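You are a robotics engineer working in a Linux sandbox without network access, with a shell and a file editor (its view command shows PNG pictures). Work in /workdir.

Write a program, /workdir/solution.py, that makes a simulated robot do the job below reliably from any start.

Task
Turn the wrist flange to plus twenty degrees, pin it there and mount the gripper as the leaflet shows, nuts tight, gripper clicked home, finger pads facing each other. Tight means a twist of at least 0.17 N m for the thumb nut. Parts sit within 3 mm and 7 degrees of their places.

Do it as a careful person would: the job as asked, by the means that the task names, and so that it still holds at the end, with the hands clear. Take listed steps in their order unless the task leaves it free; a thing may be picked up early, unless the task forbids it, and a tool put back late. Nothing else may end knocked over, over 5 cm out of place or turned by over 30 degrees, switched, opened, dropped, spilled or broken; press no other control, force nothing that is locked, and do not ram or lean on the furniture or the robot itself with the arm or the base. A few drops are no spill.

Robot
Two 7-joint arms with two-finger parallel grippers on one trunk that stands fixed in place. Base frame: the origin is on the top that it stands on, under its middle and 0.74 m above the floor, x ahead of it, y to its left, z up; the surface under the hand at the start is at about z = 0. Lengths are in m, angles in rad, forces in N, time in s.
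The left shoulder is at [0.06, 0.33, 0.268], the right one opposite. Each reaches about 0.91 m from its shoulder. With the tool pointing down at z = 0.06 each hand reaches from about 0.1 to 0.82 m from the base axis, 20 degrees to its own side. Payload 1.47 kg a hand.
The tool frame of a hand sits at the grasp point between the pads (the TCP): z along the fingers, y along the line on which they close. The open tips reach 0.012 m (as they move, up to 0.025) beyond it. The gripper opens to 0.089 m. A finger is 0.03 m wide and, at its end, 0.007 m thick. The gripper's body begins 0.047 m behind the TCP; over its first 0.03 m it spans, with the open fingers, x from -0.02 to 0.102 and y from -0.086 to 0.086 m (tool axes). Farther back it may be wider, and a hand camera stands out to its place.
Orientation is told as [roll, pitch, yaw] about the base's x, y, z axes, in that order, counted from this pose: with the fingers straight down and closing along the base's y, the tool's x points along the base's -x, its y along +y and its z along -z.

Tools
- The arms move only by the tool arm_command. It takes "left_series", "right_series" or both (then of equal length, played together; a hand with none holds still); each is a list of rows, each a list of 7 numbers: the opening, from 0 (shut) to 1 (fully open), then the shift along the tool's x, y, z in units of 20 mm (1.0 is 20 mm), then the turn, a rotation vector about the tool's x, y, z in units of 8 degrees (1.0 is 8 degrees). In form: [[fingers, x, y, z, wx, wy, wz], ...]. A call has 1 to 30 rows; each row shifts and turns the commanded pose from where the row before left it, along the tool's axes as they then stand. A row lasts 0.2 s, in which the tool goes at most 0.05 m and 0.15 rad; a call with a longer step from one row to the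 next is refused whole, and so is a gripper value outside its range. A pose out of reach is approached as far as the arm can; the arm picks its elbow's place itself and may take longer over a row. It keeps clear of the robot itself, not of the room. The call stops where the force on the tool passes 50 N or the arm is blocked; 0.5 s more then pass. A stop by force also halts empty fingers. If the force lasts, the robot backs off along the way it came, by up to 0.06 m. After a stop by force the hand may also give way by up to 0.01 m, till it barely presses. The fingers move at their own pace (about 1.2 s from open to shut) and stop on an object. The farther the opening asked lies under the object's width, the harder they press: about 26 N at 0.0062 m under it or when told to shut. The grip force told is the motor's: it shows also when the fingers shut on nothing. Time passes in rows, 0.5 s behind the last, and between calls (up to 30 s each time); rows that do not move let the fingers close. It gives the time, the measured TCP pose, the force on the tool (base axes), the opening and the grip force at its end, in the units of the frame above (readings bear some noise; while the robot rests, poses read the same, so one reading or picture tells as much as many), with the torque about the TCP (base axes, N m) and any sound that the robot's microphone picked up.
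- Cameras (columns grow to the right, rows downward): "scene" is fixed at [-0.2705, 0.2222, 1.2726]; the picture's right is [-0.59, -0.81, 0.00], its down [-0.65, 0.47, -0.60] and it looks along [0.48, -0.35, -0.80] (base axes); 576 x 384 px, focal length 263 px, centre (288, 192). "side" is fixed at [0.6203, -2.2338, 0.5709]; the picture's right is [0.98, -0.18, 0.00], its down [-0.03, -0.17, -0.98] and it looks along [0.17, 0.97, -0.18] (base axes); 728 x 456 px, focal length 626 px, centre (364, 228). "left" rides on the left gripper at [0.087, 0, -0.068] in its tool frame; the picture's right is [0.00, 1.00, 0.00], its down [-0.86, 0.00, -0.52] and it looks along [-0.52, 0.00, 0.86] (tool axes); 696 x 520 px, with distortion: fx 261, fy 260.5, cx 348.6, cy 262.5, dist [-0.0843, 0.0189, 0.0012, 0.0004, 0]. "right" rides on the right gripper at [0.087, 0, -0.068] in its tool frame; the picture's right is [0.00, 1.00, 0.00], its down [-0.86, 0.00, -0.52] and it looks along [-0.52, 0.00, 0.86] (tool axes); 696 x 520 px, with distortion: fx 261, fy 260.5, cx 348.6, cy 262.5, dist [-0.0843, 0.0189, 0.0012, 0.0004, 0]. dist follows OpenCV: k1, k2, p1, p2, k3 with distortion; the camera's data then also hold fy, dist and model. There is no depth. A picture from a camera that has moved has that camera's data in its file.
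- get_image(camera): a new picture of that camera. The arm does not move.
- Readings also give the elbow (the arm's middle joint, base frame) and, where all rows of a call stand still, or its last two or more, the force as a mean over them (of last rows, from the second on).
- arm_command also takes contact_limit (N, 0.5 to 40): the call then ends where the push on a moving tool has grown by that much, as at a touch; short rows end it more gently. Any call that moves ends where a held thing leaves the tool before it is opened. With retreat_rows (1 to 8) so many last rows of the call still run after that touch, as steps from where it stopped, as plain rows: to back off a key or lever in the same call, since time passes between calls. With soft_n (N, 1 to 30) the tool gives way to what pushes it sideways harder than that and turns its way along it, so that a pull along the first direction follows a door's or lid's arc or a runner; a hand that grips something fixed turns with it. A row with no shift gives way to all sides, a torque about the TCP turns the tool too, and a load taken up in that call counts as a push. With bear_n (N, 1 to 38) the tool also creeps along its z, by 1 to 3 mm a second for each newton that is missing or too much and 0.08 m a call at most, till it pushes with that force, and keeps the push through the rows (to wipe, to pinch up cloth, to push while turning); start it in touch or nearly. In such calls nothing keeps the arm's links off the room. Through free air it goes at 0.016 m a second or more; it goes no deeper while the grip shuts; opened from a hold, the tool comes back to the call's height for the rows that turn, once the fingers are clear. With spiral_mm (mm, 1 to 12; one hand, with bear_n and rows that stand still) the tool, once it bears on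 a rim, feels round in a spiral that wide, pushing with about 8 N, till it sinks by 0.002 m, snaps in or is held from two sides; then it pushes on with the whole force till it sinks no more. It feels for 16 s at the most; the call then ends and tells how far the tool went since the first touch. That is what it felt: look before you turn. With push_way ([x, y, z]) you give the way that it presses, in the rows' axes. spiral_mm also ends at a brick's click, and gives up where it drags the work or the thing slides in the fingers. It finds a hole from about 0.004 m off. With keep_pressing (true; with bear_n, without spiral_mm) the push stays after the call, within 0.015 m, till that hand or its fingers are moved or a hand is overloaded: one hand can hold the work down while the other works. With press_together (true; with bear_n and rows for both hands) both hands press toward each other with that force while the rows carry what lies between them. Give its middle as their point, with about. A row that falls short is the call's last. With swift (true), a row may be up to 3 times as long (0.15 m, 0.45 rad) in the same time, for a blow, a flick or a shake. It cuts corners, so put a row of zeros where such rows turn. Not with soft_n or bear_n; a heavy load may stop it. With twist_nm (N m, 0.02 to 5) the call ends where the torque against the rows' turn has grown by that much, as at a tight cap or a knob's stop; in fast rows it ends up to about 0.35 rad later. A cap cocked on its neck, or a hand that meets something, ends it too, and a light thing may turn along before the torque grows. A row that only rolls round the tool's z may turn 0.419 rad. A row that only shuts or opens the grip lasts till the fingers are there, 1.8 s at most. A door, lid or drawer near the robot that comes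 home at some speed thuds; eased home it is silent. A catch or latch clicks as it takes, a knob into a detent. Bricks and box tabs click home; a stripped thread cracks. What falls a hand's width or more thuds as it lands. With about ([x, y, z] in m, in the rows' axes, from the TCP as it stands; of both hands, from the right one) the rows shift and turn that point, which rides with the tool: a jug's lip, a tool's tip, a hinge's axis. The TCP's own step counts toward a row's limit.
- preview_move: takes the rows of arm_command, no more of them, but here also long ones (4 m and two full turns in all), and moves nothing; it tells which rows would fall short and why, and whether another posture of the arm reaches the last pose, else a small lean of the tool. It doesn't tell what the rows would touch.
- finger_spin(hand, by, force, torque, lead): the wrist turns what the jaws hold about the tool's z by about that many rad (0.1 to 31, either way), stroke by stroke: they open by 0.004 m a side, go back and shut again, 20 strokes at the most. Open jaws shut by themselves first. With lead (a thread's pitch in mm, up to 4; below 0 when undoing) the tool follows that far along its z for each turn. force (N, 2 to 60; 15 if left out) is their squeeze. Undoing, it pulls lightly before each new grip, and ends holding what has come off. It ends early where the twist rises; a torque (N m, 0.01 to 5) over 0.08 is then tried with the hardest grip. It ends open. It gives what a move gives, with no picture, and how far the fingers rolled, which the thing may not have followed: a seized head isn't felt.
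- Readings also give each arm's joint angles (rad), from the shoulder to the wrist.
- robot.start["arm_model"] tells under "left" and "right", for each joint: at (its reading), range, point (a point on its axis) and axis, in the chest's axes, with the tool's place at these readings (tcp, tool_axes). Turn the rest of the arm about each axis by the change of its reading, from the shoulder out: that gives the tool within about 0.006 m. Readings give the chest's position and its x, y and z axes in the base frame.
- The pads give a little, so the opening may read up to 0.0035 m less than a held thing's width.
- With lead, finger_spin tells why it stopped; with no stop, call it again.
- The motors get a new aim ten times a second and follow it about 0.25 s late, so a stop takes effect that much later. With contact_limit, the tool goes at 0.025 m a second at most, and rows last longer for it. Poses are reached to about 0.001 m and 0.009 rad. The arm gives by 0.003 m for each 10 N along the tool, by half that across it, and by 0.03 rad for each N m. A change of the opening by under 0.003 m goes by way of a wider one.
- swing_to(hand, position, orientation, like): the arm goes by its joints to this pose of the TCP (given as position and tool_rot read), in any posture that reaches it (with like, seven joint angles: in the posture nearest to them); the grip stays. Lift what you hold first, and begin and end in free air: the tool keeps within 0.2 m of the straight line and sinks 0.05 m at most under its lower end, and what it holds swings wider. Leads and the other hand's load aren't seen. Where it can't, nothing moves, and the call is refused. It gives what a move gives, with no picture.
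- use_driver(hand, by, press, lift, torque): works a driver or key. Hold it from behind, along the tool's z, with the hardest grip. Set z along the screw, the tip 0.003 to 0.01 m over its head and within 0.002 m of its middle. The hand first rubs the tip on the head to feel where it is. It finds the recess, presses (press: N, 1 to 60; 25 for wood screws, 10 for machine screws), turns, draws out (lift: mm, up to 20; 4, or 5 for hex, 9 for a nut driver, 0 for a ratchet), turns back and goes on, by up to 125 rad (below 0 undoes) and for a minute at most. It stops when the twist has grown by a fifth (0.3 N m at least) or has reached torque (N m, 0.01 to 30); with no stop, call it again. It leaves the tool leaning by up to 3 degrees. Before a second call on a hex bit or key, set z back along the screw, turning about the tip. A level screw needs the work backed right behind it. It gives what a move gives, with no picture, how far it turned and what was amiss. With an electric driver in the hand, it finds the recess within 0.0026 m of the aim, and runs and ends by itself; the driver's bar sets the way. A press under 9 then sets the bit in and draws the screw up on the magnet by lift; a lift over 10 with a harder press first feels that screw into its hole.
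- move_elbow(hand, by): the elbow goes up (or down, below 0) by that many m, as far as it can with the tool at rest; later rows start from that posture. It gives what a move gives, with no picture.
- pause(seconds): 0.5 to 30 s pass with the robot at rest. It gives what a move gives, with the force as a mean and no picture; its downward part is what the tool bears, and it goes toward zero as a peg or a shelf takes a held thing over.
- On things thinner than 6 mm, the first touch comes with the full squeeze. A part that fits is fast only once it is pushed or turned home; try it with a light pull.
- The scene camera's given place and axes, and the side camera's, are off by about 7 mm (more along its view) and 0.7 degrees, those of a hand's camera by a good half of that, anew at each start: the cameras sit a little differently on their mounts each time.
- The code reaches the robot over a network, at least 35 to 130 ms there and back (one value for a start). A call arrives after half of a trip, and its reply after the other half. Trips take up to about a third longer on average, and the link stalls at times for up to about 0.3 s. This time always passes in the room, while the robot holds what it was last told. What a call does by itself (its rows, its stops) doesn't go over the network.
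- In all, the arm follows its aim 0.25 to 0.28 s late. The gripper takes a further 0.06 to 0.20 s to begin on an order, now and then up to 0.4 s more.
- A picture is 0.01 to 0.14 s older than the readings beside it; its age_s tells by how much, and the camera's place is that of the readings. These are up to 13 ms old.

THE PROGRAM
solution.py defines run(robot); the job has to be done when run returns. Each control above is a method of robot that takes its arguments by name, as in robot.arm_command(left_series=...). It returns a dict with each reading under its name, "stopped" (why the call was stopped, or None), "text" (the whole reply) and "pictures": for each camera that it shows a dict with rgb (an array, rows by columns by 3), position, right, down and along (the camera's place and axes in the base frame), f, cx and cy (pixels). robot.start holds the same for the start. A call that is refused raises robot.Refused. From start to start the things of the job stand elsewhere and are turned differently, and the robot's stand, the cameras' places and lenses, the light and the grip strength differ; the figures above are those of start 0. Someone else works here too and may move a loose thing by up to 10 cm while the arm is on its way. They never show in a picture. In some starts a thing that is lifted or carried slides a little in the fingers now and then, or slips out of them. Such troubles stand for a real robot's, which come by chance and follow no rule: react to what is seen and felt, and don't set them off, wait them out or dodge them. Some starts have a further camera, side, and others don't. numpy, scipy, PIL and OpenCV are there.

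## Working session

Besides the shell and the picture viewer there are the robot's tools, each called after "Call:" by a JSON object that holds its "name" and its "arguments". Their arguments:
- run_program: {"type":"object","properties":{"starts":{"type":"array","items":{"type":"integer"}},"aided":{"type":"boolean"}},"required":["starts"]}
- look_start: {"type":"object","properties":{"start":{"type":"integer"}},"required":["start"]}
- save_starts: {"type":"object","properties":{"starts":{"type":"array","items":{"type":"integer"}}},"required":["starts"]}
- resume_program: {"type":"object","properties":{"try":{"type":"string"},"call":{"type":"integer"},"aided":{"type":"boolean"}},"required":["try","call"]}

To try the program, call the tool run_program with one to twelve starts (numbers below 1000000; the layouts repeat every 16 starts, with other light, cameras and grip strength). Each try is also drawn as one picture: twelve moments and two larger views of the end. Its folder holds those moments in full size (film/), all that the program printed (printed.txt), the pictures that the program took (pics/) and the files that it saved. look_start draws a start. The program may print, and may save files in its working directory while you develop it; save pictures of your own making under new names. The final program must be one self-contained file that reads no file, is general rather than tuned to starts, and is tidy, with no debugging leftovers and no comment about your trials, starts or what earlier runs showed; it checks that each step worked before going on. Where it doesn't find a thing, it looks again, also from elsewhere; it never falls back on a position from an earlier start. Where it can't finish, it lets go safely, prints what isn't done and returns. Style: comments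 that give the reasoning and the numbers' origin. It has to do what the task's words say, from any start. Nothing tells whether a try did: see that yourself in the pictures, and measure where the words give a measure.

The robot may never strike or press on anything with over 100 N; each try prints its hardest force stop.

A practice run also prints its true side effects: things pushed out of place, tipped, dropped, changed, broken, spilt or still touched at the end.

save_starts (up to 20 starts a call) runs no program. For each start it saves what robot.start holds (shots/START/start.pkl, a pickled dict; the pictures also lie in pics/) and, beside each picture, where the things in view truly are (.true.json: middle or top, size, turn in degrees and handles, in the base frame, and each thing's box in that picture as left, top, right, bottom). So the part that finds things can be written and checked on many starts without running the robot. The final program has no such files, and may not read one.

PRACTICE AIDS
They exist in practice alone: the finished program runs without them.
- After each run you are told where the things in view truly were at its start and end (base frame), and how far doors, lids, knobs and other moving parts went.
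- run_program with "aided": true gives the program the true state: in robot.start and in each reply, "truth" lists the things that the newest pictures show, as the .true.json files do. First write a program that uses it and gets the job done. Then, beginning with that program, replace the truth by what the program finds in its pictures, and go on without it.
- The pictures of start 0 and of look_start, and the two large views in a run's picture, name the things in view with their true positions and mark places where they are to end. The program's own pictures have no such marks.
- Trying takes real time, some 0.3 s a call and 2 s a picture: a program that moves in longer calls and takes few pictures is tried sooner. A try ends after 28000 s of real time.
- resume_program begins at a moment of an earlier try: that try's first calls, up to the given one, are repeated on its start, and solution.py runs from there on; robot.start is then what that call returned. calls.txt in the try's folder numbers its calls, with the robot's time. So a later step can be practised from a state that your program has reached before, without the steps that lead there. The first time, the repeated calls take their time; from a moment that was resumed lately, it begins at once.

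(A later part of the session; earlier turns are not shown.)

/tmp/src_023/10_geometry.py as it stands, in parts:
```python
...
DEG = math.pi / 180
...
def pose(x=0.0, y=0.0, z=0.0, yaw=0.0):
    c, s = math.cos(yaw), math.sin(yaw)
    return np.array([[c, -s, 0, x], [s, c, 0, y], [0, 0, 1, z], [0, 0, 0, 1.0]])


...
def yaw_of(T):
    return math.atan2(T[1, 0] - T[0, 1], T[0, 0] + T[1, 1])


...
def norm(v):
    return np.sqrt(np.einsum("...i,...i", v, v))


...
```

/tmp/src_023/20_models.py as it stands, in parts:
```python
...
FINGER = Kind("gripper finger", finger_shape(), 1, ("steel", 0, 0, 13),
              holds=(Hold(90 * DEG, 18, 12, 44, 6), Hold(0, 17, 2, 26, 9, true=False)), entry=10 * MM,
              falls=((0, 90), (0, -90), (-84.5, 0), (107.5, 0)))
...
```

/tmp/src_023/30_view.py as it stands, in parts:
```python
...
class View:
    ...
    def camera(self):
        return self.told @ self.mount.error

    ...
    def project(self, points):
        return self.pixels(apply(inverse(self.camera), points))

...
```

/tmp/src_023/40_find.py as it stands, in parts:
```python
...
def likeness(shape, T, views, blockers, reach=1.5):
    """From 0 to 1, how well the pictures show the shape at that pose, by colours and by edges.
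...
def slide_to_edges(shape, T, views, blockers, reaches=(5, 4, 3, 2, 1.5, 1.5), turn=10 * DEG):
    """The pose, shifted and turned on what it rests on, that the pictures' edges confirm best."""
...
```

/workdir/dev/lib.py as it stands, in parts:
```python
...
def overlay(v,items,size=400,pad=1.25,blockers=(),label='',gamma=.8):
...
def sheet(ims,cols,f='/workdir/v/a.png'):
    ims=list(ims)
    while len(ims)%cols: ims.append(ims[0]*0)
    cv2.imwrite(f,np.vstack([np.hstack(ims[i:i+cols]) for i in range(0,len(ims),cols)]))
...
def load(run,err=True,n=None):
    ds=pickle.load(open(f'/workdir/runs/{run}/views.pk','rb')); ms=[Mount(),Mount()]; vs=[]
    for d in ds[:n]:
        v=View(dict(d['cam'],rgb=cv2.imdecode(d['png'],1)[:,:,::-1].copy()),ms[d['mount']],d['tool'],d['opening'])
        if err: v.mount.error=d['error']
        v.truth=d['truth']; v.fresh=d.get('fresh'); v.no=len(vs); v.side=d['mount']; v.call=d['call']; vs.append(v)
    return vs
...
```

Call:
{"name": "run_program", "arguments": {"starts": [52,55,57,59,60,61,63,67,64,56]}}

```text
start 52: the program ran to its end; ended at 884 s after 286 calls; force stops 0; side effects: none; picture: runs/023_start52/film.png
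truly, at the start (base frame, m): index pin middle [0.367, 0.164, 0.024], turned 81.0 degrees; adapter plate middle [0.282, 0.2, 0.011], turned 2.0 degrees; gripper finger middle [0.255, -0.08, 0.024], turned -33.0 degrees; gripper finger middle [0.283, -0.154, 0.024], turned -171.0 degrees; thumb nut middle [0.066, 0.173, 0.01], turned 36.0 degrees; thumb nut middle [0.315, -0.064, 0.01], turned -176.0 degrees; air gripper middle [0.377, 0.026, 0.03], turned 29.0 degrees; wrist flange middle [0.227, 0.01, 0.102], turned to -0.0 degrees (shut -45.0, open 45.0); leaflet middle [0.538, 0.014, 0.133], turned -89.0 degrees
truly, at the end (base frame, m): index pin middle [0.177, -0.009, 0.109], turned 43.0 degrees; adapter plate middle [0.23, 0.01, 0.12], turned -70.0 degrees; gripper finger middle [0.245, 0.015, 0.195], turned 111.0 degrees; gripper finger middle [0.216, 0.005, 0.195], turned -70.0 degrees; thumb nut middle [0.219, 0.041, 0.13], turned 37.0 degrees; thumb nut middle [0.241, -0.021, 0.13], turned -95.0 degrees; air gripper middle [0.23, 0.01, 0.151], turned -70.0 degrees
truly, parts that move: wrist flange turns from -45 (shut) to 45 (open) degrees: -0 at the start, -0 to 20.7 on the way, 20.4 at the end
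Setback: the right arm did not get through (out of reach).
Setback: the right arm did not get through (out of reach).
The gripper is mounted.

start 55: the program ran to its end; ended at 813 s after 257 calls; force stops 0; side effects: none; picture: runs/023_start55/film.png
truly, at the start (base frame, m): index pin middle [0.304, 0.018, 0.024], turned -122.0 degrees; adapter plate middle [0.34, 0.124, 0.011], turned 179.0 degrees; gripper finger middle [0.361, -0.158, 0.024], turned 69.0 degrees; gripper finger middle [0.123, -0.16, 0.024], turned -99.0 degrees; thumb nut middle [0.265, -0.396, 0.01], turned 138.0 degrees; thumb nut middle [0.247, -0.222, 0.01], turned -165.0 degrees; air gripper middle [0.196, -0.287, 0.03], turned 157.0 degrees; leaflet middle [0.516, -0.214, 0.133], turned -85.0 degrees; wrist flange middle [0.227, -0.09, 0.102], turned to -0.0 degrees (shut -45.0, open 45.0)
truly, at the end (base frame, m): index pin middle [0.177, -0.109, 0.109], turned -115.0 degrees; dowel middle [0.243, -0.085, 0.11], turned -111.0 degrees; adapter plate middle [0.23, -0.09, 0.12], turned -69.0 degrees; gripper finger middle [0.245, -0.084, 0.195], turned 111.0 degrees; gripper finger middle [0.227, -0.093, 0.195], turned -69.0 degrees; thumb nut middle [0.242, -0.121, 0.13], turned -136.0 degrees; thumb nut middle [0.218, -0.059, 0.13], turned -145.0 degrees; air gripper middle [0.23, -0.09, 0.151], turned -69.0 degrees
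truly, parts that move: wrist flange turns from -45 (shut) to 45 (open) degrees: -0 at the start, -0 to 20.7 on the way, 20.5 at the end
The gripper is mounted.

start 57: the program ran to its end; ended at 1170 s after 403 calls; force stops 0; side effects: none; picture: runs/023_start57/film.png
truly, at the start (base frame, m): index pin middle [0.378, 0.277, 0.024], turned -42.0 degrees; adapter plate middle [0.384, 0.15, 0.011], turned 51.0 degrees; gripper finger middle [0.385, -0.135, 0.024], turned 77.0 degrees; gripper finger middle [0.317, -0.139, 0.024], turned 104.0 degrees; thumb nut middle [0.139, 0.118, 0.01], turned -142.0 degrees; thumb nut middle [0.238, -0.095, 0.01], turned 27.0 degrees; air gripper middle [0.162, -0.252, 0.03], turned 86.0 degrees; wrist flange middle [0.277, 0.01, 0.102], turned to -0.0 degrees (shut -45.0, open 45.0); leaflet middle [0.604, 0.01, 0.133], turned -90.0 degrees; pin block middle [0.185, 0.205, 0.015], turned -123.0 degrees
truly, at the end (base frame, m): index pin middle [0.227, -0.009, 0.109], turned -85.0 degrees; dowel middle [0.293, 0.015, 0.11], turned 126.0 degrees; adapter plate middle [0.28, 0.01, 0.12], turned -70.0 degrees; gripper finger middle [0.295, 0.015, 0.195], turned 110.0 degrees; gripper finger middle [0.266, 0.005, 0.195], turned -70.0 degrees; thumb nut middle [0.269, 0.041, 0.13], turned -125.0 degrees; thumb nut middle [0.291, -0.021, 0.13], turned -51.0 degrees; air gripper middle [0.28, 0.01, 0.151], turned -70.0 degrees
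truly, parts that move: wrist flange turns from -45 (shut) to 45 (open) degrees: -0 at the start, -0 to 20.7 on the way, 20 at the end
Setback: the left arm did not get through (stopped in row 19 (left hand): the held thing left the tool; the commanded pose is now the measured one).
Setback: the adapter plate had to be set down for another grip.
Setback: the left arm did not get through (stopped in row 11 (left hand): the held thing left the tool; the commanded pose is now the measured one).
Setback: the thumb nut had to be set down for another grip.
The gripper is mounted.

start 59: the program ran to its end; ended at 948 s after 320 calls; force stops 0; side effects: none; picture: runs/023_start59/film.png
truly, at the start (base frame, m): index pin middle [0.36, 0.186, 0.024], turned 161.0 degrees; dowel middle [0.22, 0.039, 0.033], turned -66.0 degrees; adapter plate middle [0.311, 0.091, 0.011], turned 73.0 degrees; gripper finger middle [0.264, -0.422, 0.024], turned -140.0 degrees; gripper finger middle [0.122, -0.031, 0.024], turned 44.0 degrees; thumb nut middle [0.405, -0.066, 0.01], turned -66.0 degrees; thumb nut middle [0.311, -0.422, 0.01], turned -118.0 degrees; air gripper middle [0.289, -0.275, 0.03], turned -124.0 degrees; wrist flange middle [0.227, -0.09, 0.102], turned to -0.0 degrees (shut -45.0, open 45.0); leaflet middle [0.545, -0.1, 0.133], turned -89.0 degrees; pin block middle [0.211, 0.057, 0.015], turned -66.0 degrees
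truly, at the end (base frame, m): index pin middle [0.177, -0.109, 0.109], turned 120.0 degrees; adapter plate middle [0.23, -0.09, 0.12], turned -69.0 degrees; gripper finger middle [0.215, -0.096, 0.195], turned -69.0 degrees; gripper finger middle [0.245, -0.085, 0.195], turned 111.0 degrees; thumb nut middle [0.219, -0.059, 0.13], turned -44.0 degrees; thumb nut middle [0.241, -0.121, 0.13], turned -47.0 degrees; air gripper middle [0.23, -0.09, 0.151], turned -69.0 degrees
truly, parts that move: wrist flange turns from -45 (shut) to 45 (open) degrees: -0 at the start, -0 to 20.6 on the way, 20.3 at the end
Setback: things have moved round the gripper finger.
Setback: the gripper finger had to be set down for another grip.
The gripper is mounted.

start 60: the program ran to its end; ended at 228 s after 97 calls; force stops 0; side effects: none; picture: runs/023_start60/film.png
truly, at the start (base frame, m): dowel middle [0.286, 0.131, 0.033], turned -63.0 degrees; adapter plate middle [0.171, 0.3, 0.011], turned -87.0 degrees; gripper finger middle [0.236, -0.155, 0.024], turned 107.0 degrees; gripper finger middle [0.17, -0.297, 0.024], turned -129.0 degrees; thumb nut middle [0.227, -0.357, 0.01], turned 108.0 degrees; thumb nut middle [0.306, -0.26, 0.01], turned -68.0 degrees; air gripper middle [0.419, -0.133, 0.03], turned 101.0 degrees; wrist flange middle [0.277, 0.01, 0.102], turned to -0.0 degrees (shut -45.0, open 45.0); leaflet middle [0.576, 0.097, 0.133], turned -93.0 degrees; pin block middle [0.277, 0.149, 0.015], turned -63.0 degrees
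truly, at the end (base frame, m): index pin middle [0.193, -0.01, 0.009], turned -110.0 degrees; dowel middle [0.286, 0.131, 0.033], turned -63.0 degrees; adapter plate middle [0.171, 0.3, 0.011], turned -87.0 degrees; gripper finger middle [0.236, -0.155, 0.024], turned 107.0 degrees; gripper finger middle [0.17, -0.297, 0.024], turned -129.0 degrees; thumb nut middle [0.227, -0.357, 0.01], turned 108.0 degrees; air gripper middle [0.419, -0.133, 0.03], turned 101.0 degrees
truly, parts that move: wrist flange turns from -45 (shut) to 45 (open) degrees: -0 at the start, -0.2 to 19.6 on the way, 19.6 at the end
Setback: the right arm did not get through (stopped in row 16 (right hand): the held thing left the tool; the commanded pose is now the measured one).
Setback: no grip of the index pin is in reach.
Setback: no grip of the index pin is in reach.
Setback: no grip of the index pin is in reach.
Setback: no grip of the index pin is in reach.
Setback: no grip of the index pin is in reach.
Setback: no grip of the index pin is in reach.
Setback: no grip of the index pin is in reach.
Setback: no grip of the index pin is in reach.
Setback: no grip of the index pin is in reach.
Setback: no grip of the index pin is in reach.
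Setback: no grip of the index pin is in reach.
Setback: no grip of the index pin is in reach.
Setback: no grip of the index pin is in reach.
Not done: fit the index pin; fit the dowel; fit the adapter plate; fit the first thumb nut; fit the second thumb nut; fit the air gripper; fit the first gripper finger; fit the second gripper finger; make sure that the gripper is clicked home.

start 61: the program ran to its end; ended at 823 s after 267 calls; force stops 0; side effects: none; picture: runs/023_start61/film.png
truly, at the start (base frame, m): index pin middle [0.264, 0.091, 0.024], turned -72.0 degrees; dowel middle [0.14, 0.051, 0.033], turned -84.0 degrees; adapter plate middle [0.346, 0.146, 0.011], turned -170.0 degrees; gripper finger middle [0.322, -0.379, 0.024], turned -130.0 degrees; gripper finger middle [0.298, -0.304, 0.024], turned 152.0 degrees; thumb nut middle [0.087, -0.084, 0.01], turned 19.0 degrees; thumb nut middle [0.25, -0.418, 0.01], turned -101.0 degrees; air gripper middle [0.397, -0.01, 0.03], turned 164.0 degrees; wrist flange middle [0.277, -0.04, 0.102], turned to -0.0 degrees (shut -45.0, open 45.0); pin block middle [0.138, 0.071, 0.015], turned -84.0 degrees; leaflet middle [0.543, -0.157, 0.133], turned -88.0 degrees
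truly, at the end (base frame, m): index pin middle [0.227, -0.059, 0.109], turned -70.0 degrees; dowel middle [0.293, -0.035, 0.11], turned -115.0 degrees; adapter plate middle [0.28, -0.041, 0.12], turned -70.0 degrees; gripper finger middle [0.265, -0.046, 0.195], turned -69.0 degrees; gripper finger middle [0.295, -0.035, 0.195], turned 111.0 degrees; thumb nut middle [0.268, -0.009, 0.13], turned 119.0 degrees; thumb nut middle [0.292, -0.071, 0.13], turned -14.0 degrees; air gripper middle [0.28, -0.041, 0.151], turned 110.0 degrees
truly, parts that move: wrist flange turns from -45 (shut) to 45 (open) degrees: -0 at the start, -0.1 to 20.8 on the way, 20.4 at the end
The gripper is mounted.

start 63: the program ran to its end; ended at 868 s after 272 calls; force stops 0; side effects: none; picture: runs/023_start63/film.png
truly, at the start (base frame, m): index pin middle [0.243, 0.003, 0.024], turned -77.0 degrees; dowel middle [0.297, 0.257, 0.033], turned -93.0 degrees; adapter plate middle [0.416, 0.148, 0.011], turned 90.0 degrees; gripper finger middle [0.356, 0.14, 0.024], turned -67.0 degrees; gripper finger middle [0.298, -0.098, 0.024], turned 100.0 degrees; thumb nut middle [0.238, -0.193, 0.01], turned -149.0 degrees; thumb nut middle [0.133, -0.145, 0.01], turned 154.0 degrees; air gripper middle [0.399, 0.037, 0.03], turned 175.0 degrees; wrist flange middle [0.277, 0.11, 0.102], turned to -0.0 degrees (shut -45.0, open 45.0); leaflet middle [0.566, 0.21, 0.133], turned -91.0 degrees; pin block middle [0.298, 0.277, 0.015], turned -93.0 degrees
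truly, at the end (base frame, m): index pin middle [0.227, 0.091, 0.109], turned -54.0 degrees; adapter plate middle [0.28, 0.11, 0.12], turned -70.0 degrees; gripper finger middle [0.265, 0.105, 0.195], turned -70.0 degrees; gripper finger middle [0.295, 0.115, 0.195], turned 110.0 degrees; thumb nut middle [0.291, 0.079, 0.13], turned -104.0 degrees; thumb nut middle [0.269, 0.141, 0.13], turned 154.0 degrees; air gripper middle [0.28, 0.11, 0.151], turned 110.0 degrees
truly, parts that move: wrist flange turns from -45 (shut) to 45 (open) degrees: -0 at the start, -0 to 20.6 on the way, 20.1 at the end
The gripper is mounted.

start 67: the program ran to its end; ended at 3616 s after 515 calls; force stops 0; side effects: none; picture: runs/023_start67/film.png
truly, at the start (base frame, m): index pin middle [0.135, 0.218, 0.024], turned -48.0 degrees; dowel middle [0.306, 0.167, 0.033], turned -105.0 degrees; adapter plate middle [0.086, 0.082, 0.011], turned -74.0 degrees; gripper finger middle [0.168, -0.238, 0.024], turned 173.0 degrees; gripper finger middle [0.391, -0.202, 0.024], turned 167.0 degrees; thumb nut middle [0.325, -0.056, 0.01], turned 167.0 degrees; thumb nut middle [0.118, -0.209, 0.01], turned -132.0 degrees; air gripper middle [0.252, -0.225, 0.03], turned -173.0 degrees; wrist flange middle [0.227, 0.01, 0.102], turned to -0.0 degrees (shut -45.0, open 45.0); leaflet middle [0.531, 0.143, 0.133], turned -99.0 degrees; pin block middle [0.311, 0.186, 0.015], turned -105.0 degrees
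truly, at the end (base frame, m): index pin middle [0.177, -0.009, 0.109], turned -109.0 degrees; dowel middle [0.243, 0.014, 0.11], turned -125.0 degrees; adapter plate middle [0.23, 0.009, 0.12], turned -71.0 degrees; gripper finger middle [0.215, 0.004, 0.195], turned -70.0 degrees; gripper finger middle [0.245, 0.014, 0.195], turned 109.0 degrees; thumb nut middle [0.241, -0.021, 0.13], turned -135.0 degrees; thumb nut middle [0.219, 0.041, 0.13], turned 162.0 degrees; air gripper middle [0.23, 0.009, 0.151], turned -71.0 degrees
truly, parts that move: wrist flange turns from -45 (shut) to 45 (open) degrees: -0 at the start, -0.5 to 20.8 on the way, 19.5 at the end
Setback: the flange stands at 18.6 degrees.
Setback: the hand did not get down to the thumb nut.
Setback: the thumb nut did not go home.
Setback: the thumb nut did not go home.
Setback: the thumb nut did not go home.
Setback: the thumb nut did not go home.
The gripper is mounted.

start 64: the program ran to its end; ended at 814 s after 264 calls; force stops 0; side effects: none; picture: runs/023_start64/film.png
truly, at the start (base frame, m): index pin middle [0.337, 0.138, 0.024], turned -129.0 degrees; dowel middle [0.27, 0.165, 0.033], turned -109.0 degrees; adapter plate middle [0.095, 0.183, 0.011], turned -6.0 degrees; gripper finger middle [0.193, 0.107, 0.024], turned -105.0 degrees; gripper finger middle [0.318, -0.193, 0.024], turned -137.0 degrees; thumb nut middle [0.371, 0.025, 0.01], turned -166.0 degrees; thumb nut middle [0.209, -0.111, 0.01], turned 178.0 degrees; air gripper middle [0.378, -0.239, 0.03], turned 79.0 degrees; wrist flange middle [0.277, 0.01, 0.102], turned to -0.0 degrees (shut -45.0, open 45.0); leaflet middle [0.507, 0.078, 0.133], turned -93.0 degrees; pin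 block middle [0.276, 0.183, 0.015], turned -109.0 degrees
truly, at the end (base frame, m): index pin middle [0.227, -0.009, 0.109], turned -144.0 degrees; adapter plate middle [0.28, 0.01, 0.12], turned -70.0 degrees; gripper finger middle [0.295, 0.016, 0.195], turned 111.0 degrees; gripper finger middle [0.266, 0.005, 0.195], turned -70.0 degrees; thumb nut middle [0.291, -0.021, 0.13], turned 124.0 degrees; thumb nut middle [0.269, 0.041, 0.13], turned 175.0 degrees; air gripper middle [0.28, 0.01, 0.151], turned 111.0 degrees
truly, parts that move: wrist flange turns from -45 (shut) to 45 (open) degrees: -0 at the start, -0 to 20.8 on the way, 20.1 at the end
The gripper is mounted.

start 56: the program ran to its end; ended at 847 s after 271 calls; force stops 0; side effects: none; picture: runs/023_start56/film.png
truly, at the start (base frame, m): index pin middle [0.326, -0.014, 0.024], turned -152.0 degrees; dowel middle [0.151, 0.167, 0.033], turned -70.0 degrees; adapter plate middle [0.296, 0.238, 0.011], turned -8.0 degrees; gripper finger middle [0.206, -0.293, 0.024], turned 165.0 degrees; gripper finger middle [0.258, -0.205, 0.024], turned 59.0 degrees; thumb nut middle [0.348, -0.064, 0.01], turned -92.0 degrees; air gripper middle [0.018, -0.16, 0.03], turned 55.0 degrees; wrist flange middle [0.227, 0.01, 0.102], turned to -0.0 degrees (shut -45.0, open 45.0); leaflet middle [0.543, 0.103, 0.133], turned -90.0 degrees; pin block middle [0.145, 0.186, 0.015], turned -70.0 degrees
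truly, at the end (base frame, m): index pin middle [0.177, -0.009, 0.109], turned -104.0 degrees; dowel middle [0.243, 0.015, 0.11], turned -119.0 degrees; adapter plate middle [0.23, 0.01, 0.12], turned -69.0 degrees; gripper finger middle [0.216, 0.005, 0.195], turned -69.0 degrees; gripper finger middle [0.245, 0.015, 0.195], turned 111.0 degrees; thumb nut middle [0.242, -0.021, 0.13], turned -38.0 degrees; thumb nut middle [0.218, 0.041, 0.13], turned 2.0 degrees; air gripper middle [0.23, 0.01, 0.151], turned 110.0 degrees
truly, parts that move: wrist flange turns from -45 (shut) to 45 (open) degrees: -0 at the start, -1 to 20.7 on the way, 20.4 at the end
The gripper is mounted.
```

```bash
cd /workdir; grep -v candidate runs/023_start55/log.txt | tail -42 | sed 's/true None//; s/held None//' | cut -c1-230
```

```text
[201 710s v41]   gap air gripper [ 0.32 -0.97 25.  ] [ 0.9  0.6 -2.3] []  
[202 714s v41]   gap air gripper [-0.68  0.93  7.8 ] [-0.3 -0.3 -2.6] []  
[202 714s v41]   gap air gripper [-0.68  0.93  7.8 ] [-0.3 -0.3 -2.6] []  
[202 714s v41]   gap air gripper [-0.68  0.93  7.8 ] [-0.3 -0.3 -2.6] []  
[203 716s v41]    > arm_command heard: snap
[203 716s v41]   gap air gripper [ 0.02  0.13 -0.2 ] [ 3.3 -0.3 -2.8] ['snap']  
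[205 719s v41]   gap air gripper [ 0.02  0.13 -0.2 ] [ 0.2  1.1 -2.8] ['snap']  
[205 719s v41] pull True -0.0
[211 728s v43] angle 20.85 [-0.07  0.35] true []
[211 728s v43] inspect air gripper [-0.29  0.62  1.08] 0.01 0.78 
[211 728s v43] plan gripper finger 20 right 2.71 twist -0.88 -0.56 lean 0.08 0.08 open 30.0 0.33 True
[213 730s v43] preview every row is in reach
[215 733s v44] confirm gripper finger [-2.43 -0.39] -0.16 0.91 
[217 735s v45] confirm gripper finger [0.67 0.81] -0.04 0.84 
[217 735s v45] confirm gripper finger [-0.52 -0.06] -0.51 0.85 
[221 741s v45] gripped 18.2 18.0 [0.  0.6 0.8] [0.36 0.72 0.1 ] [-0.33  0.01  0.84  2.7  -0.01  0.44  0.9 ]
[221 741s v45] in hand  None
[223 746s v45] in hand  None [ 0.17 -0.72  0.61  2.48  0.41  1.3   0.18]
[225 748s v45]   gap gripper finger [ 0.66  0.07 16.7 ] [ 0.   0.6 -0.8] ['snap']  
[226 750s v45]   gap gripper finger [ 0.36  0.17 10.  ] [-0.2  0.3  0.4] ['snap']  
[226 750s v45]   gap gripper finger [ 0.36  0.17 10.  ] [-0.2  0.3  0.4] ['snap']  
[226 750s v45]   gap gripper finger [ 0.36  0.17 10.  ] [-0.2  0.3  0.4] ['snap']  
[227 757s v45]    > arm_command the right tool went since the first touch: [-0.0031, -0.0006, -0.0099] | stopped in row 3 (right hand): it sank and bears again, or is held from two sides; the commanded pose is now the measured one
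[233 766s v47] angle 20.7 [0.   0.22] true []
[233 766s v47] inspect gripper finger [0.04 0.58 1.03] 1.36 0.82 
[233 766s v47] plan gripper finger 10 right 4.61 twist 1.81 2.52 lean 0.08 0.08 open 30.0 0.33 True
[235 768s v47] preview every row is in reach
[237 771s v48] confirm gripper finger [-1.47 -1.26] -7.23 0.69 
[239 774s v49] confirm gripper finger [-1.39  0.51] 2.89 0.69 
[239 774s v49] confirm gripper finger [ 0.24 -0.08] -2.22 0.67 
[243 780s v49] gripped 18.0 18.0 [0.2 0.1 0. ] [1.13 0.97 0.5 ] [ 2.02 -1.32 -1.33  3.15 -1.34  1.32 -0.92]
[243 780s v49] in hand  None
[245 785s v49] in hand  None [ 2.48 -1.44 -0.83  2.47 -0.88  1.89 -1.53]
[247 787s v49]   gap gripper finger [ 0.36  0.26 15.6 ] [-0.1  0.1  0. ] ['snap']  
[248 789s v49]   gap gripper finger [0.16 0.36 9.9 ] [-1.5  0.3  1. ] ['snap']  
[248 789s v49]   gap gripper finger [0.16 0.36 9.9 ] [-1.5  0.3  1. ] ['snap']  
[248 789s v49]   gap gripper finger [0.16 0.36 9.9 ] [-1.5  0.3  1. ] ['snap']  
[249 797s v49]    > arm_command the right tool went since the first touch: [0.0054, 0.0003, -0.0099] | stopped in row 3 (right hand): it sank and bears again, or is held from two sides; the commanded pose is now the measured one
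[255 806s v51] angle 20.54 [0.02 0.14] true []
[255 806s v51] inspect gripper finger [  0.12  -0.62 -15.04] -0.74 0.56 
[257 813s v51] DONE True ['snap'] 0
[257 813s v51] real 1231.77 cpu 49.56
```

```bash
cd /workdir; cat > /tmp/v.py <<'E'
exec(open('/workdir/dev/lib.py').read())
# usage: run x y z half views...
run=sys.argv[1]; c=np.array(sys.argv[2:5],float); h=float(sys.argv[5]); vs=load(run); ims=[]
for i in map(int,sys.argv[6:]):
    v=vs[i]; p=v.project(c[None])[0]; r=h*v.focal[0]/norm(v.camera[:3,3]-c); k=200/r
    im=cv2.warpAffine(((v.raw[:,:,::-1]/255.)**.8*255).astype(np.uint8),np.array([[k,0,200-k*p[0]],[0,k,200-k*p[1]]]),(400,400),flags=cv2.INTER_CUBIC)
    cv2.putText(im,str(v.no),(3,14),0,.5,(0,255,255),1); ims.append(im)
sheet(ims,min(3,len(ims)))
E
python3 /tmp/v.py 023_start55 .23 -.09 .18 .06 -6 -5 -2 -1
```

```text
(no output)
```

View /workdir/v/a.png

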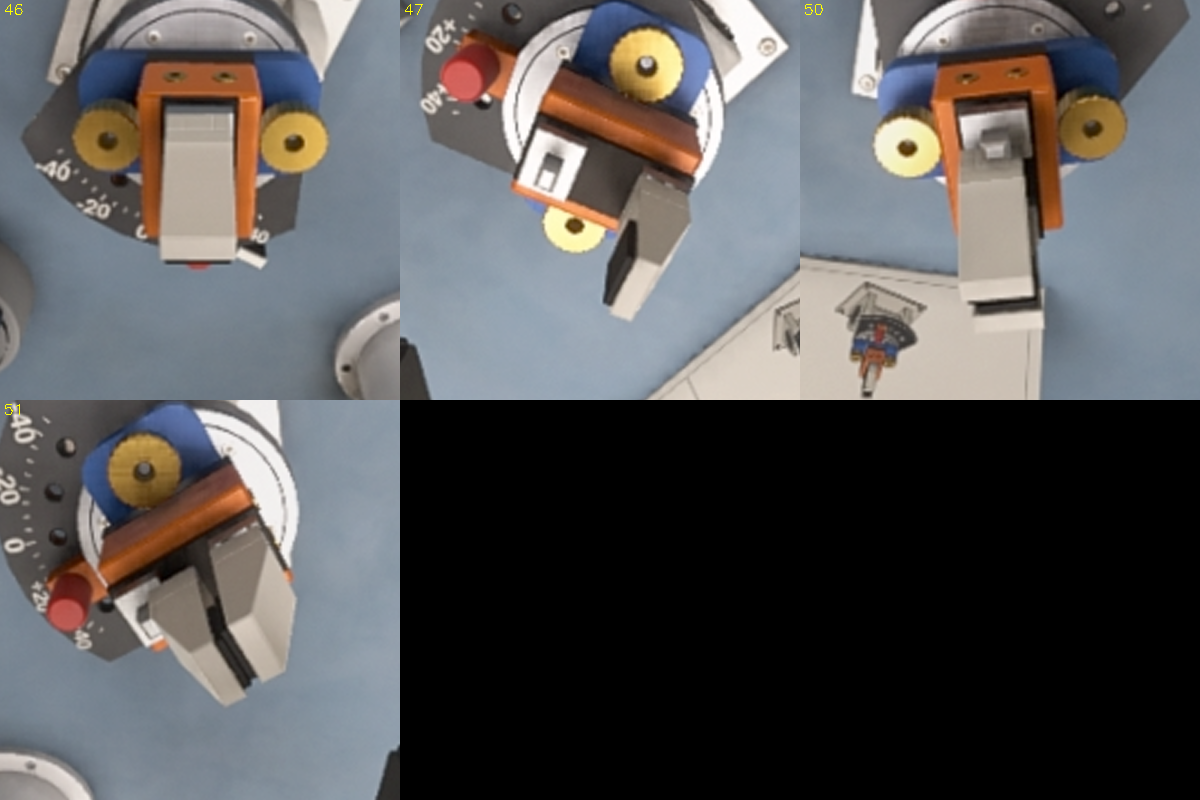

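```bash
cd /workdir; grep -E 'finger|calib' runs/023_start55/log.txt | head -8 | cut -c1-200; cat > /tmp/o.py <<'E'
exec(open('/workdir/dev/lib.py').read())
vs=load('023_start55')
T=pose(.123,-.160,0,-99*DEG)@pose(y=-.0012)
ims=[overlay(vs[i],[(FINGER.shape,T)],pad=1.8,label=str(i)) for i in (48,49,12,11)]
print([likeness(FINGER.shape,T,[vs[i]],[]) for i in (48,49)])
T2=slide_to_edges(FINGER.shape,T,vs[48:50],[]); print(T2[:2,3],yaw_of(T2)/DEG,likeness(FINGER.shape,T2,vs[48:50],[]))
T=pose(.361,-.158,0,69*DEG)@pose(y=-.0012)
ims+=[overlay(vs[i],[(FINGER.shape,T)],pad=1.8,label=str(i)) for i in (44,45)]
sheet(ims,3)
E
python3 /tmp/o.py
```

```text
[21 39s v8] calib left [1.12 0.83 5.85] [ 0.38  0.04 -0.35] [230.48 -89.89] -0.11 0.02 0.79
[41 73s v17] calib right [-0.1   5.41 -3.36] [-0.39 -0.1  -0.12] [229.89 -90.16] 0.04 0.17 0.81
[41 73s v17]   candidate gripper finger 0.74 [ 362.9  -159.29    0.  ] 67.8 1.0
[41 73s v17] found gripper finger [ 362.9  -159.29    0.  ] true None
[41 73s v17]   candidate gripper finger 0.77 [ 120.82 -160.07    0.  ] -99.27 1.0
[41 73s v17] found gripper finger [ 120.82 -160.07    0.  ] true None
[138 298s v33]    > finger_spin fingers rolled: 12.566 | strokes: 5
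[140 349s v33]    > finger_spin fingers rolled: 12.566 | strokes: 5
[0.8266656802401449, 0.7902850420936438]
[ 0.122 -0.16 ] -98.9513893358419 0.8320285868943009
```

View /workdir/v/a.png

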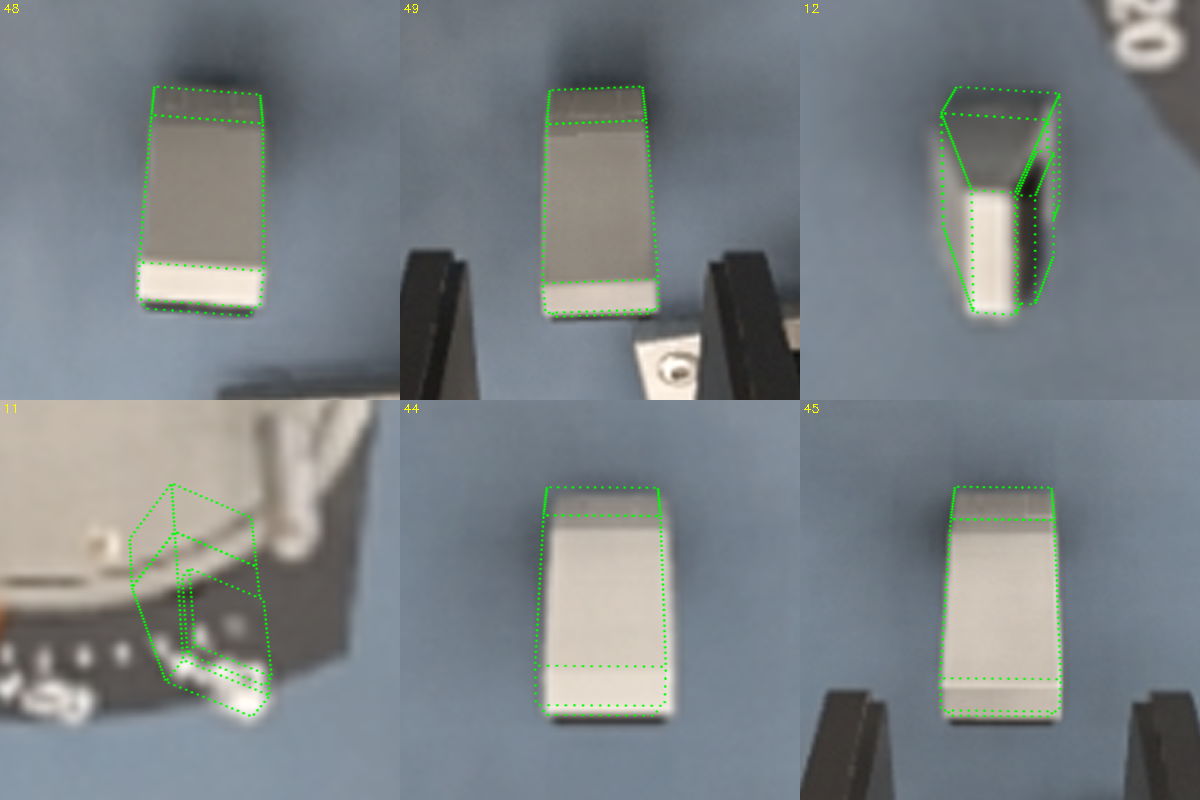

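```bash
cd /workdir; grep -v candidate runs/023_start67/log.txt | sed 's/true None//; s/held None//; s/; the commanded pose is now the measured one//' | awk '/plan thumb/{f=1} /plan air/{f=0} f' | grep -v 'in hand\|preview every' | uniq | cut -c1-210 | head -64
```

```text
[137 278s v33] plan thumb nut 120 right 3.21 twist -0.55 0.61 lean 0.08 0.08 open 36.5 1.0 True
[140 284s v34] confirm thumb nut [-0.1  -0.45] -0.0 0.89 
[140 284s v34] confirm gripper finger [-0.4  -0.55] 1.33 0.79 
[142 287s v35] confirm thumb nut [-0.24  0.13] -0.0 0.8 
[142 287s v35] confirm thumb nut [ 0.24 -0.1 ] -0.0 0.84 
[146 291s v35] gripped 24.7 24.5 [ 0.  -0.5 -0.1] [-0.14  1.    0.3 ] [ 0.23  0.13  0.55  2.57 -0.15  0.46  0.67]
[150 299s v35]   gap thumb nut [ 0.26  0.69 18.4 ] [-1.4  0.3 -0.8] []  
[151 302s v35]   gap thumb nut [ 0.36 -0.21  6.  ] [ 0.3 -0.3  0.5] []  
[157 349s v35]    > finger_spin fingers rolled: 12.566 | strokes: 5
[157 349s v35] spin [ 0.35 -0.39 12.38] -3.14 37.6 
[159 400s v35]    > finger_spin fingers rolled: 12.566 | strokes: 5
[159 400s v35] spin [ 0.45 -0.39 11.78] -3.14 37.7 
[161 451s v35]    > finger_spin fingers rolled: 12.566 | strokes: 5
[161 451s v35] spin [ 0.15 -0.49 11.78] 3.13 38.0 
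[163 507s v35]    > finger_spin fingers rolled: 12.566 | strokes: 5
[163 507s v35] spin [-0.15 -0.99 10.88] 3.14 38.1 
[165 571s v35]    > finger_spin fingers rolled: 7.679 | strokes: 7
[165 571s v35] spin [-0.05 -0.69 13.18] -1.42 38.0 
[167 610s v35]    > finger_spin fingers rolled: 5.428 | strokes: 5 | stopped: the twist at the wrist rose to the torque asked for
[167 610s v35] spin [ 0.35 -0.29 12.88] -0.57 38.0 
[175 621s v37] angle 20.2 [-0.09  0.04] true []
[175 621s v37] inspect thumb nut [0.23 0.04 0.44] -0.0 0.82 
[175 621s v37] plan thumb nut 60 right 5.24 twist 0.09 0.43 lean 15.0 15.0 open 36.5 1.5 True
[179 630s v38] confirm air gripper [0.15 0.01] 0.07 0.78 
[179 630s v38] confirm thumb nut [0.14 0.17] 0.0 0.87 
[179 630s v38] confirm gripper finger [ 0.06 -0.1 ] 0.74 0.79 
[181 633s v39] confirm thumb nut [-0.01 -0.5 ] -0.0 0.84 
[181 633s v39] confirm thumb nut [-0.    0.16] -0.0 0.85 
[183 635s v39]    > arm_command right hand out of reach, approached as far as the arm can: row 1 (row 1: the arm would meet the robot's body; short by 0.014 m and 0.0 rad)
[183 635s v39] SETBACK the hand did not get down to the thumb nut [ 0.9  -0.76  0.42  3.16  0.32  0.99 -0.3 ]
[185 644s v39] plan thumb nut 60 left 5.27 twist 0.48 -0.64 lean 30.0 30.0 open 36.5 1.51 True
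[186 644s v39] preview left hand would fall short: row 7, 8, 9, 10, 11, 12, 13 (row 7: the arm would meet the other arm; short by 0.038 m and 0.07 rad; another posture of the arm reac
[186 644s v39] plan thumb nut 56 right 5.32 twist 0.48 -1.82 lean 30.0 30.0 open 36.5 1.51 True
[189 651s v40] confirm air gripper [ 0.01 -0.27] 0.86 0.71 
[189 651s v40] confirm thumb nut [0.23 0.27] 0.0 0.84 
[189 651s v40] confirm gripper finger [ 0.11 -0.08] -1.62 0.76 
[191 654s v41] confirm thumb nut [ 0.15 -0.67] 0.0 0.78 
[191 654s v41] confirm thumb nut [-0.12  0.34] 0.0 0.8 
[195 659s v41] gripped 24.6 24.5 [-0.3  0.3  0.5] [ 0.13 -0.27  0.43] [ 1.02 -0.45  0.62  3.06 -0.    0.92 -0.52]
[200 669s v41]   gap thumb nut [-0.18  0.63 17.6 ] [ 0.5 -1.  -0.5] []  
[201 672s v41]   gap thumb nut [0.42 0.33 9.8 ] [-0.3  0.  -0.6] []  
[202 681s v41]    > arm_command the right tool went since the first touch: [-0.0009, 0.0009, -0.0057] | stopped in row 3 (right hand): it sank and bears again, or is held from two sides
[208 733s v41]    > finger_spin fingers rolled: 12.566 | strokes: 5
[208 733s v41] spin [ 0.51 -0.89 12.68] -3.14 38.4 
[210 783s v41]    > finger_spin fingers rolled: 12.566 | strokes: 5
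[210 783s v41] spin [ 0.31 -0.29 11.78] 3.13 37.9 
[212 834s v41]    > finger_spin fingers rolled: 12.566 | strokes: 5
[212 834s v41] spin [ 0.31 -0.69 12.68] 3.13 37.9 
[214 902s v41]    > finger_spin fingers rolled: 12.566 | strokes: 7
[214 902s v41] spin [ 1.21 -0.99 12.08] 3.14 37.1 
[216 962s v41]    > finger_spin fingers rolled: 12.566 | strokes: 5
[216 962s v41] spin [ 0.41 -0.39 14.58] 3.12 38.1 
[218 1031s v41]    > finger_spin fingers rolled: 12.566 | strokes: 7
[218 1031s v41] spin [ 0.61 -0.89 12.98] -2.99 37.5 
[226 1044s v43] angle 19.58 [-0.07 -0.14] true []
[226 1044s v43] inspect thumb nut [ 0.15 -0.23 -0.14] 0.0 0.81 
[230 1110s v43]    > finger_spin fingers rolled: -12.566 | strokes: 6
[230 1110s v43] spin [-0.69 -0.79 16.18] -0.02 37.9 
[232 1176s v43]    > finger_spin fingers rolled: -12.566 | strokes: 6
[232 1176s v43] spin [-0.09 -0.39 15.98] -0.01 38.0 
[234 1240s v43]    > finger_spin fingers rolled: -12.566 | strokes: 6
[234 1240s v43] spin [-0.29 -0.59 16.08] -0.02 38.0 
[236 1304s v43]    > finger_spin fingers rolled: -12.566 | strokes: 6
[236 1304s v43] spin [ 0.11 -0.59 15.88] -0.01 38.0 
```

```bash
cd /workdir; grep -B7 -A3 SETBACK runs/023_start52/log.txt | sed 's/true None//; s/held None//; s/; the commanded pose is now the measured one//' | cut -c1-260; echo; grep -A9 -m1 -B7 SETBACK runs/023_start60/log.txt | cut -c1-200
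```

```text
[243 796s v47] inspect gripper finger [ 0.66 -0.01  1.11] 0.77 0.79 
[245 804s v47] plan gripper finger 3 left 7.58 twist -0.8 1.08 lean 30.0 30.0 open 30.0 0.34 True
[246 804s v47] preview left hand would fall short: row 7, 12 (row 7: the arm would meet the other arm; short by 0.055 m and 0.0 rad; another posture of the arm reaches the last pose)
[246 804s v47] plan gripper finger 2 right 7.66 twist 0.16 2.6 lean 30.0 30.0 open 30.0 0.34 True
[247 804s v47] preview every row is in reach
[249 810s v48] confirm gripper finger [-0.   -0.92] 0.28 0.91 
[250 812s v48]    > arm_command right hand out of reach, approached as far as the arm can: row 1 (row 1: the arm would meet the robot's body; short by 0.012 m and 0.0 rad)
[250 812s v48] SETBACK the right arm did not get through (out of reach) [ 0.5  -1.43  0.42  3.15  0.72  0.97 -0.61]
[252 818s v48] plan gripper finger 3 left 7.26 twist -0.8 1.08 lean 30.0 30.0 open 30.0 0.34 True
[253 818s v48] preview left hand would fall short: row 6, 7, 8, 11, 12, 13 (row 6: the arm would meet the other arm; short by 0.02 m and 0.07 rad; another posture of the arm reaches t
[253 818s v48] plan gripper finger 2 left 7.51 twist 2.34 -2.07 lean 30.0 30.0 open 30.0 0.34 True
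[254 818s v48] preview left hand would fall short: row 7, 8, 9, 10, 11 (row 7: the arm would meet the other arm; short by 0.032 m and 0.0 rad; another posture of the arm reaches the l
[254 818s v48] plan gripper finger 1 right 9.33 twist 0.17 2.6 lean 30.0 30.0 open 30.0 0.34 True
[255 818s v48] preview every row is in reach
[257 824s v49] confirm gripper finger [-0.01 -0.26] 0.15 0.93 
[258 825s v49]    > arm_command right hand out of reach, approached as far as the arm can: row 1 (row 1: the arm would meet the robot's body; short by 0.014 m and 0.0 rad)
[258 825s v49] SETBACK the right arm did not get through (out of reach) [ 0.5  -1.43  0.41  3.15  0.72  0.98 -0.63]
[260 832s v49] plan gripper finger 3 left 7.18 twist -0.79 1.08 lean 30.0 30.0 open 30.0 0.34 True
[261 832s v49] preview left hand would fall short: row 6, 7, 8, 11, 12, 13 (row 6: the arm would meet the other arm; short by 0.02 m and 0.07 rad; another posture of the arm reaches t
[261 832s v49] plan gripper finger 2 left 7.43 twist 2.35 -2.07 lean 30.0 30.0 open 30.0 0.34 True

[55 110s v19] preview every row is in reach
[57 115s v20] confirm index pin [ 0.16 -0.38] 0.0 0.87 true None
[59 117s v21] confirm index pin [ 0.77 -0.04] 0.0 0.89 true None
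[59 117s v21] confirm index pin [-0.19  0.01] 0.0 0.87 true None
[63 122s v21] gripped 17.0 16.4 [-0.2 -0.4 -0.4] [ 0.4  -0.43  0.11] [ 0.94  0.04  0.41  2.58 -0.04  0.53 -1.28]
[63 122s v21] in hand  None
[65 127s v21]    > arm_command heard: thud | stopped in row 16 (right hand): the held thing left the tool; the commanded pose is now the measured one
[65 127s v21] SETBACK the right arm did not get through (stopped in row 16 (right hand): the held thing left the tool; the commanded pose is now the measured one) [ 0.77 -0.34  0.41  2.47  0.16  0.98 
[66 129s v21] LOST []
[84 158s v29] confirm adapter plate [-0.06 -0.22] -0.05 0.9 true None
[84 158s v29] confirm air gripper [-0.18  0.46] -0.04 0.8 true None
[84 158s v29] confirm pin block [-0.19 -0.32] 0.01 0.87 true None
[84 158s v29] confirm thumb nut [-0.17  0.9 ] -0.0 0.86 true None
[84 158s v29] confirm thumb nut [0.25 0.18] 0.0 0.85 true None
[84 158s v29] confirm gripper finger [0.33 0.83] 0.04 0.79 true None
[84 158s v29] confirm gripper finger [0.02 0.29] -1.62 0.75 true None
[84 158s v29] confirm dowel [-0.24 -0.2 ] -0.0 0.86 true None
```

```bash
cd /workdir; grep -v candidate runs/023_start67/log.txt | sed 's/true None//; s/held None//; s/; the commanded pose is now the measured one//; s/    > finger_spin fingers rolled//' | awk '/^\[238/{f=1} /plan air/{f=0} f' | grep -v 'in hand\|preview every\|angle\|] spin\|confirm' | uniq | cut -c1-150 | awk '/strokes: [0-9]*$/{printf "%s/%s ",$4,$NF; next} {print}'; echo; for d in runs/02[13]_*; do echo -n "${d:9} "; grep 'finger_spin' $d/log.txt | awk '{s=($0~/rose to the torque/)?"T |":(($0~/stopped/)?"S":""); printf "%.0f/%s%s ",$8,$11,s}' | cut -c1-150; done
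```

```text
[238 1337s v43]: -5.76 | strokes: 5 | stopped: it has come off its thread and is still held
[242 1342s v43] SETBACK the thumb nut did not go home [ 0.75 -0.28  0.37  2.1   0.11  1.31 -2.15]
[244 1354s v43] plan thumb nut 60 left 3.02 twist -0.15 0.1 lean 0.08 0.08 open 36.5 1.0 True
[253 1368s v45] gripped 25.0 24.5 [-2.8 -0.5  0. ] [0.72 0.48 0.5 ] [ 0.57 -0.44  0.48  2.62  0.25  0.94 -0.35]
[257 1374s v45]   gap thumb nut [ 0.17  0.86 18.7 ] [-0.4  1.2  0. ] []  
[258 1376s v45]   gap thumb nut [ 0.67 -0.14 12.  ] [-1.4 -2.2 -1.1] []  
[259 1380s v45]    > arm_command the left tool went since the first touch: [-0.0013, -0.0009, -0.008] | stopped in row 3 (left hand): it sank and bear
12.566/6 12.566/6 12.566/6 12.566/7 12.566/6 12.566/6 [283 1732s v47] inspect thumb nut [ 0.23  0.05 -0.3 ] -0.0 0.79 
-8.744/7 -12.566/5 -12.566/5 -12.566/5 -11.606/6 [297 2064s v47]: -2.094 | strokes: 2 | stopped: it has come off its thread and is still held
[301 2069s v47] SETBACK the thumb nut did not go home [-0.12 -0.87  0.81  2.27  0.59  1.57  2.43]
[302 2078s v47] plan thumb nut 60 right 3.27 twist 0.75 0.48 lean 0.08 0.08 open 36.5 1.0 True
[311 2091s v49] gripped 24.8 24.5 [-0.5  0.7  0.1] [-0.03  0.45  1.  ] [ 0.63 -0.15  0.53  2.39  0.1   0.89 -0.82]
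[315 2097s v49]   gap thumb nut [-0.28 -0.71 17.9 ] [-0.2 -0.8 -0.2] []  
[316 2100s v49]   gap thumb nut [-0.18 -0.91  7.8 ] [0.  0.1 0.3] []  
[317 2108s v49]    > arm_command the right tool went since the first touch: [-0.0004, 0.001, -0.0065] | stopped in row 3 (right hand): it sank and bea
12.566/5 12.566/5 12.566/5 12.566/5 12.566/5 12.566/5 [341 2440s v51] inspect thumb nut [-0.22 -0.24 -0.06] 0.0 0.82 
-12.566/6 -12.566/6 -12.566/6 [351 2682s v51]: -12.043 | strokes: 5 | stopped: it has come off its thread and is still held
[355 2687s v51] SETBACK the thumb nut did not go home [ 0.74 -0.27  0.38  2.09  0.09  1.31 -2.14]
[357 2697s v51] plan thumb nut 60 left 3.39 twist 0.36 0.1 lean 0.08 0.08 open 36.5 1.0 True
[366 2710s v53] gripped 24.7 24.5 [-1.3 -1.6  0.2] [ 0.09 -0.28 -0.  ] [ 0.3  -0.53  0.74  2.61  0.43  0.98  0.01]
[370 2716s v53]   gap thumb nut [ 0.43  0.4  17.9 ] [ 1.2 -0.8 -0.7] []  
[371 2718s v53]   gap thumb nut [-0.67  0.1   7.7 ] [ 0.3 -0.3  0.5] []  
[372 2726s v53]    > arm_command the left tool went since the first touch: [0.0004, -0.0004, -0.0056] | stopped in row 3 (left hand): it sank and bear
12.566/6 12.566/6 12.566/6 12.566/6 [386 2974s v53]: 4.363 | strokes: 4 | stopped: it turns too hard, or the strokes slip, at about 0.23 N m
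[394 2986s v55] inspect thumb nut [ 0.08 -0.29 -0.09] -0.0 0.74 
-12.566/5 -12.566/5 -12.566/5 [404 3239s v55]: -10.297 | strokes: 8 | stopped: it turns too hard, or the strokes slip, at about 0.22 N m
[408 3244s v55] SETBACK the thumb nut did not go home [ 0.46 -0.59  0.47  2.31  0.27  1.38  0.98]
[409 3253s v55] plan thumb nut 60 right 3.43 twist -2.4 0.49 lean 0.08 0.08 open 36.5 1.0 True
[418 3266s v57] gripped 24.9 24.5 [1.1 0.5 0.4] [ 0.15 -0.13  0.5 ] [ 0.25 -0.22  0.89  2.39  0.21  0.9   2.23]
[422 3275s v57]   gap thumb nut [ 0.2   0.36 18.4 ] [ 0.3  0.2 -1. ] []  
[423 3278s v57]   gap thumb nut [-0.1  -0.34  7.6 ] [0.2 0.3 0.2] []  
[424 3292s v57]    > arm_command the right tool went since the first touch: [0.0006, -0.0005, -0.0062] | stopped in row 3 (right hand): it sank and be
12.566/5 12.566/5 12.566/5 [436 3480s v57]: 4.014 | strokes: 4 | stopped: the twist at the wrist rose to the torque asked for
[444 3492s v59] inspect thumb nut [-0.   -0.19  0.4 ] -0.0 0.83 

start32 13/5 13/5 13/5 0/2T | 13/5 13/5 13/5 0/2T | 
start33 13/6 13/6 13/6 3/5T | 13/5 13/5 13/5 11/10T | 
start40 13/5 13/5 13/5 1/2T | 13/6 13/6 13/6 1/2T | 
start42 13/5 13/5 13/5 0/2T | 13/6 13/6 13/6 1/2T | 
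start44 13/5 13/5 13/5 0/2T | 13/6 13/6 13/6 1/2T | 
start50 13/6 13/6 13/6 1/2T | 13/5 13/5 13/5 9/7T | 
start51 13/5 13/5 13/5 1/2T | 13/6 13/6 13/6 1/2T | 
start53 13/5 13/5 13/5 0/2T | 13/5 13/5 13/5 0/2T | 
start54 13/5 13/5 13/5 0/2T | 13/5 13/5 13/5 1/2T | 
start62 13/5 13/5 13/5 1/2T | 13/6 13/6 13/6 1/2T | 
start52 13/5 13/5 13/5 1/2T | 13/6 13/6 13/6 0/2T | 
start55 13/5 13/5 13/5 4/4T | 13/5 13/5 13/5 7/5T | 
start56 13/5 13/5 13/5 0/2T | 13/6 13/6 13/6 0/2T | 
start57 13/5 13/5 13/5 0/2T | 13/5 13/5 13/5 5/5T | 
start59 13/5 13/5 13/5 0/2T | 13/5 13/5 13/5 0/2T | 
start60 start61 13/5 13/5 13/5 0/2T | 13/5 13/5 13/5 0/2T | 
start63 13/6 13/6 13/6 3/5T | 13/6 13/6 13/6 4/5T | 
start64 13/5 13/5 13/5 1/2T | 13/5 13/5 13/5 1/2T | 
start67 13/5 13/5 13/5 13/5 8/7 5/5T | 13/5 13/5 13/5 13/7 13/5 13/7 -13/6 -13/6 -13/6 -13/6 -6/5S 13/6 13/6 13/6 13/7 13/6 13/6 -9/7 -13/5 -13/5 -13/5 -12/6 
```

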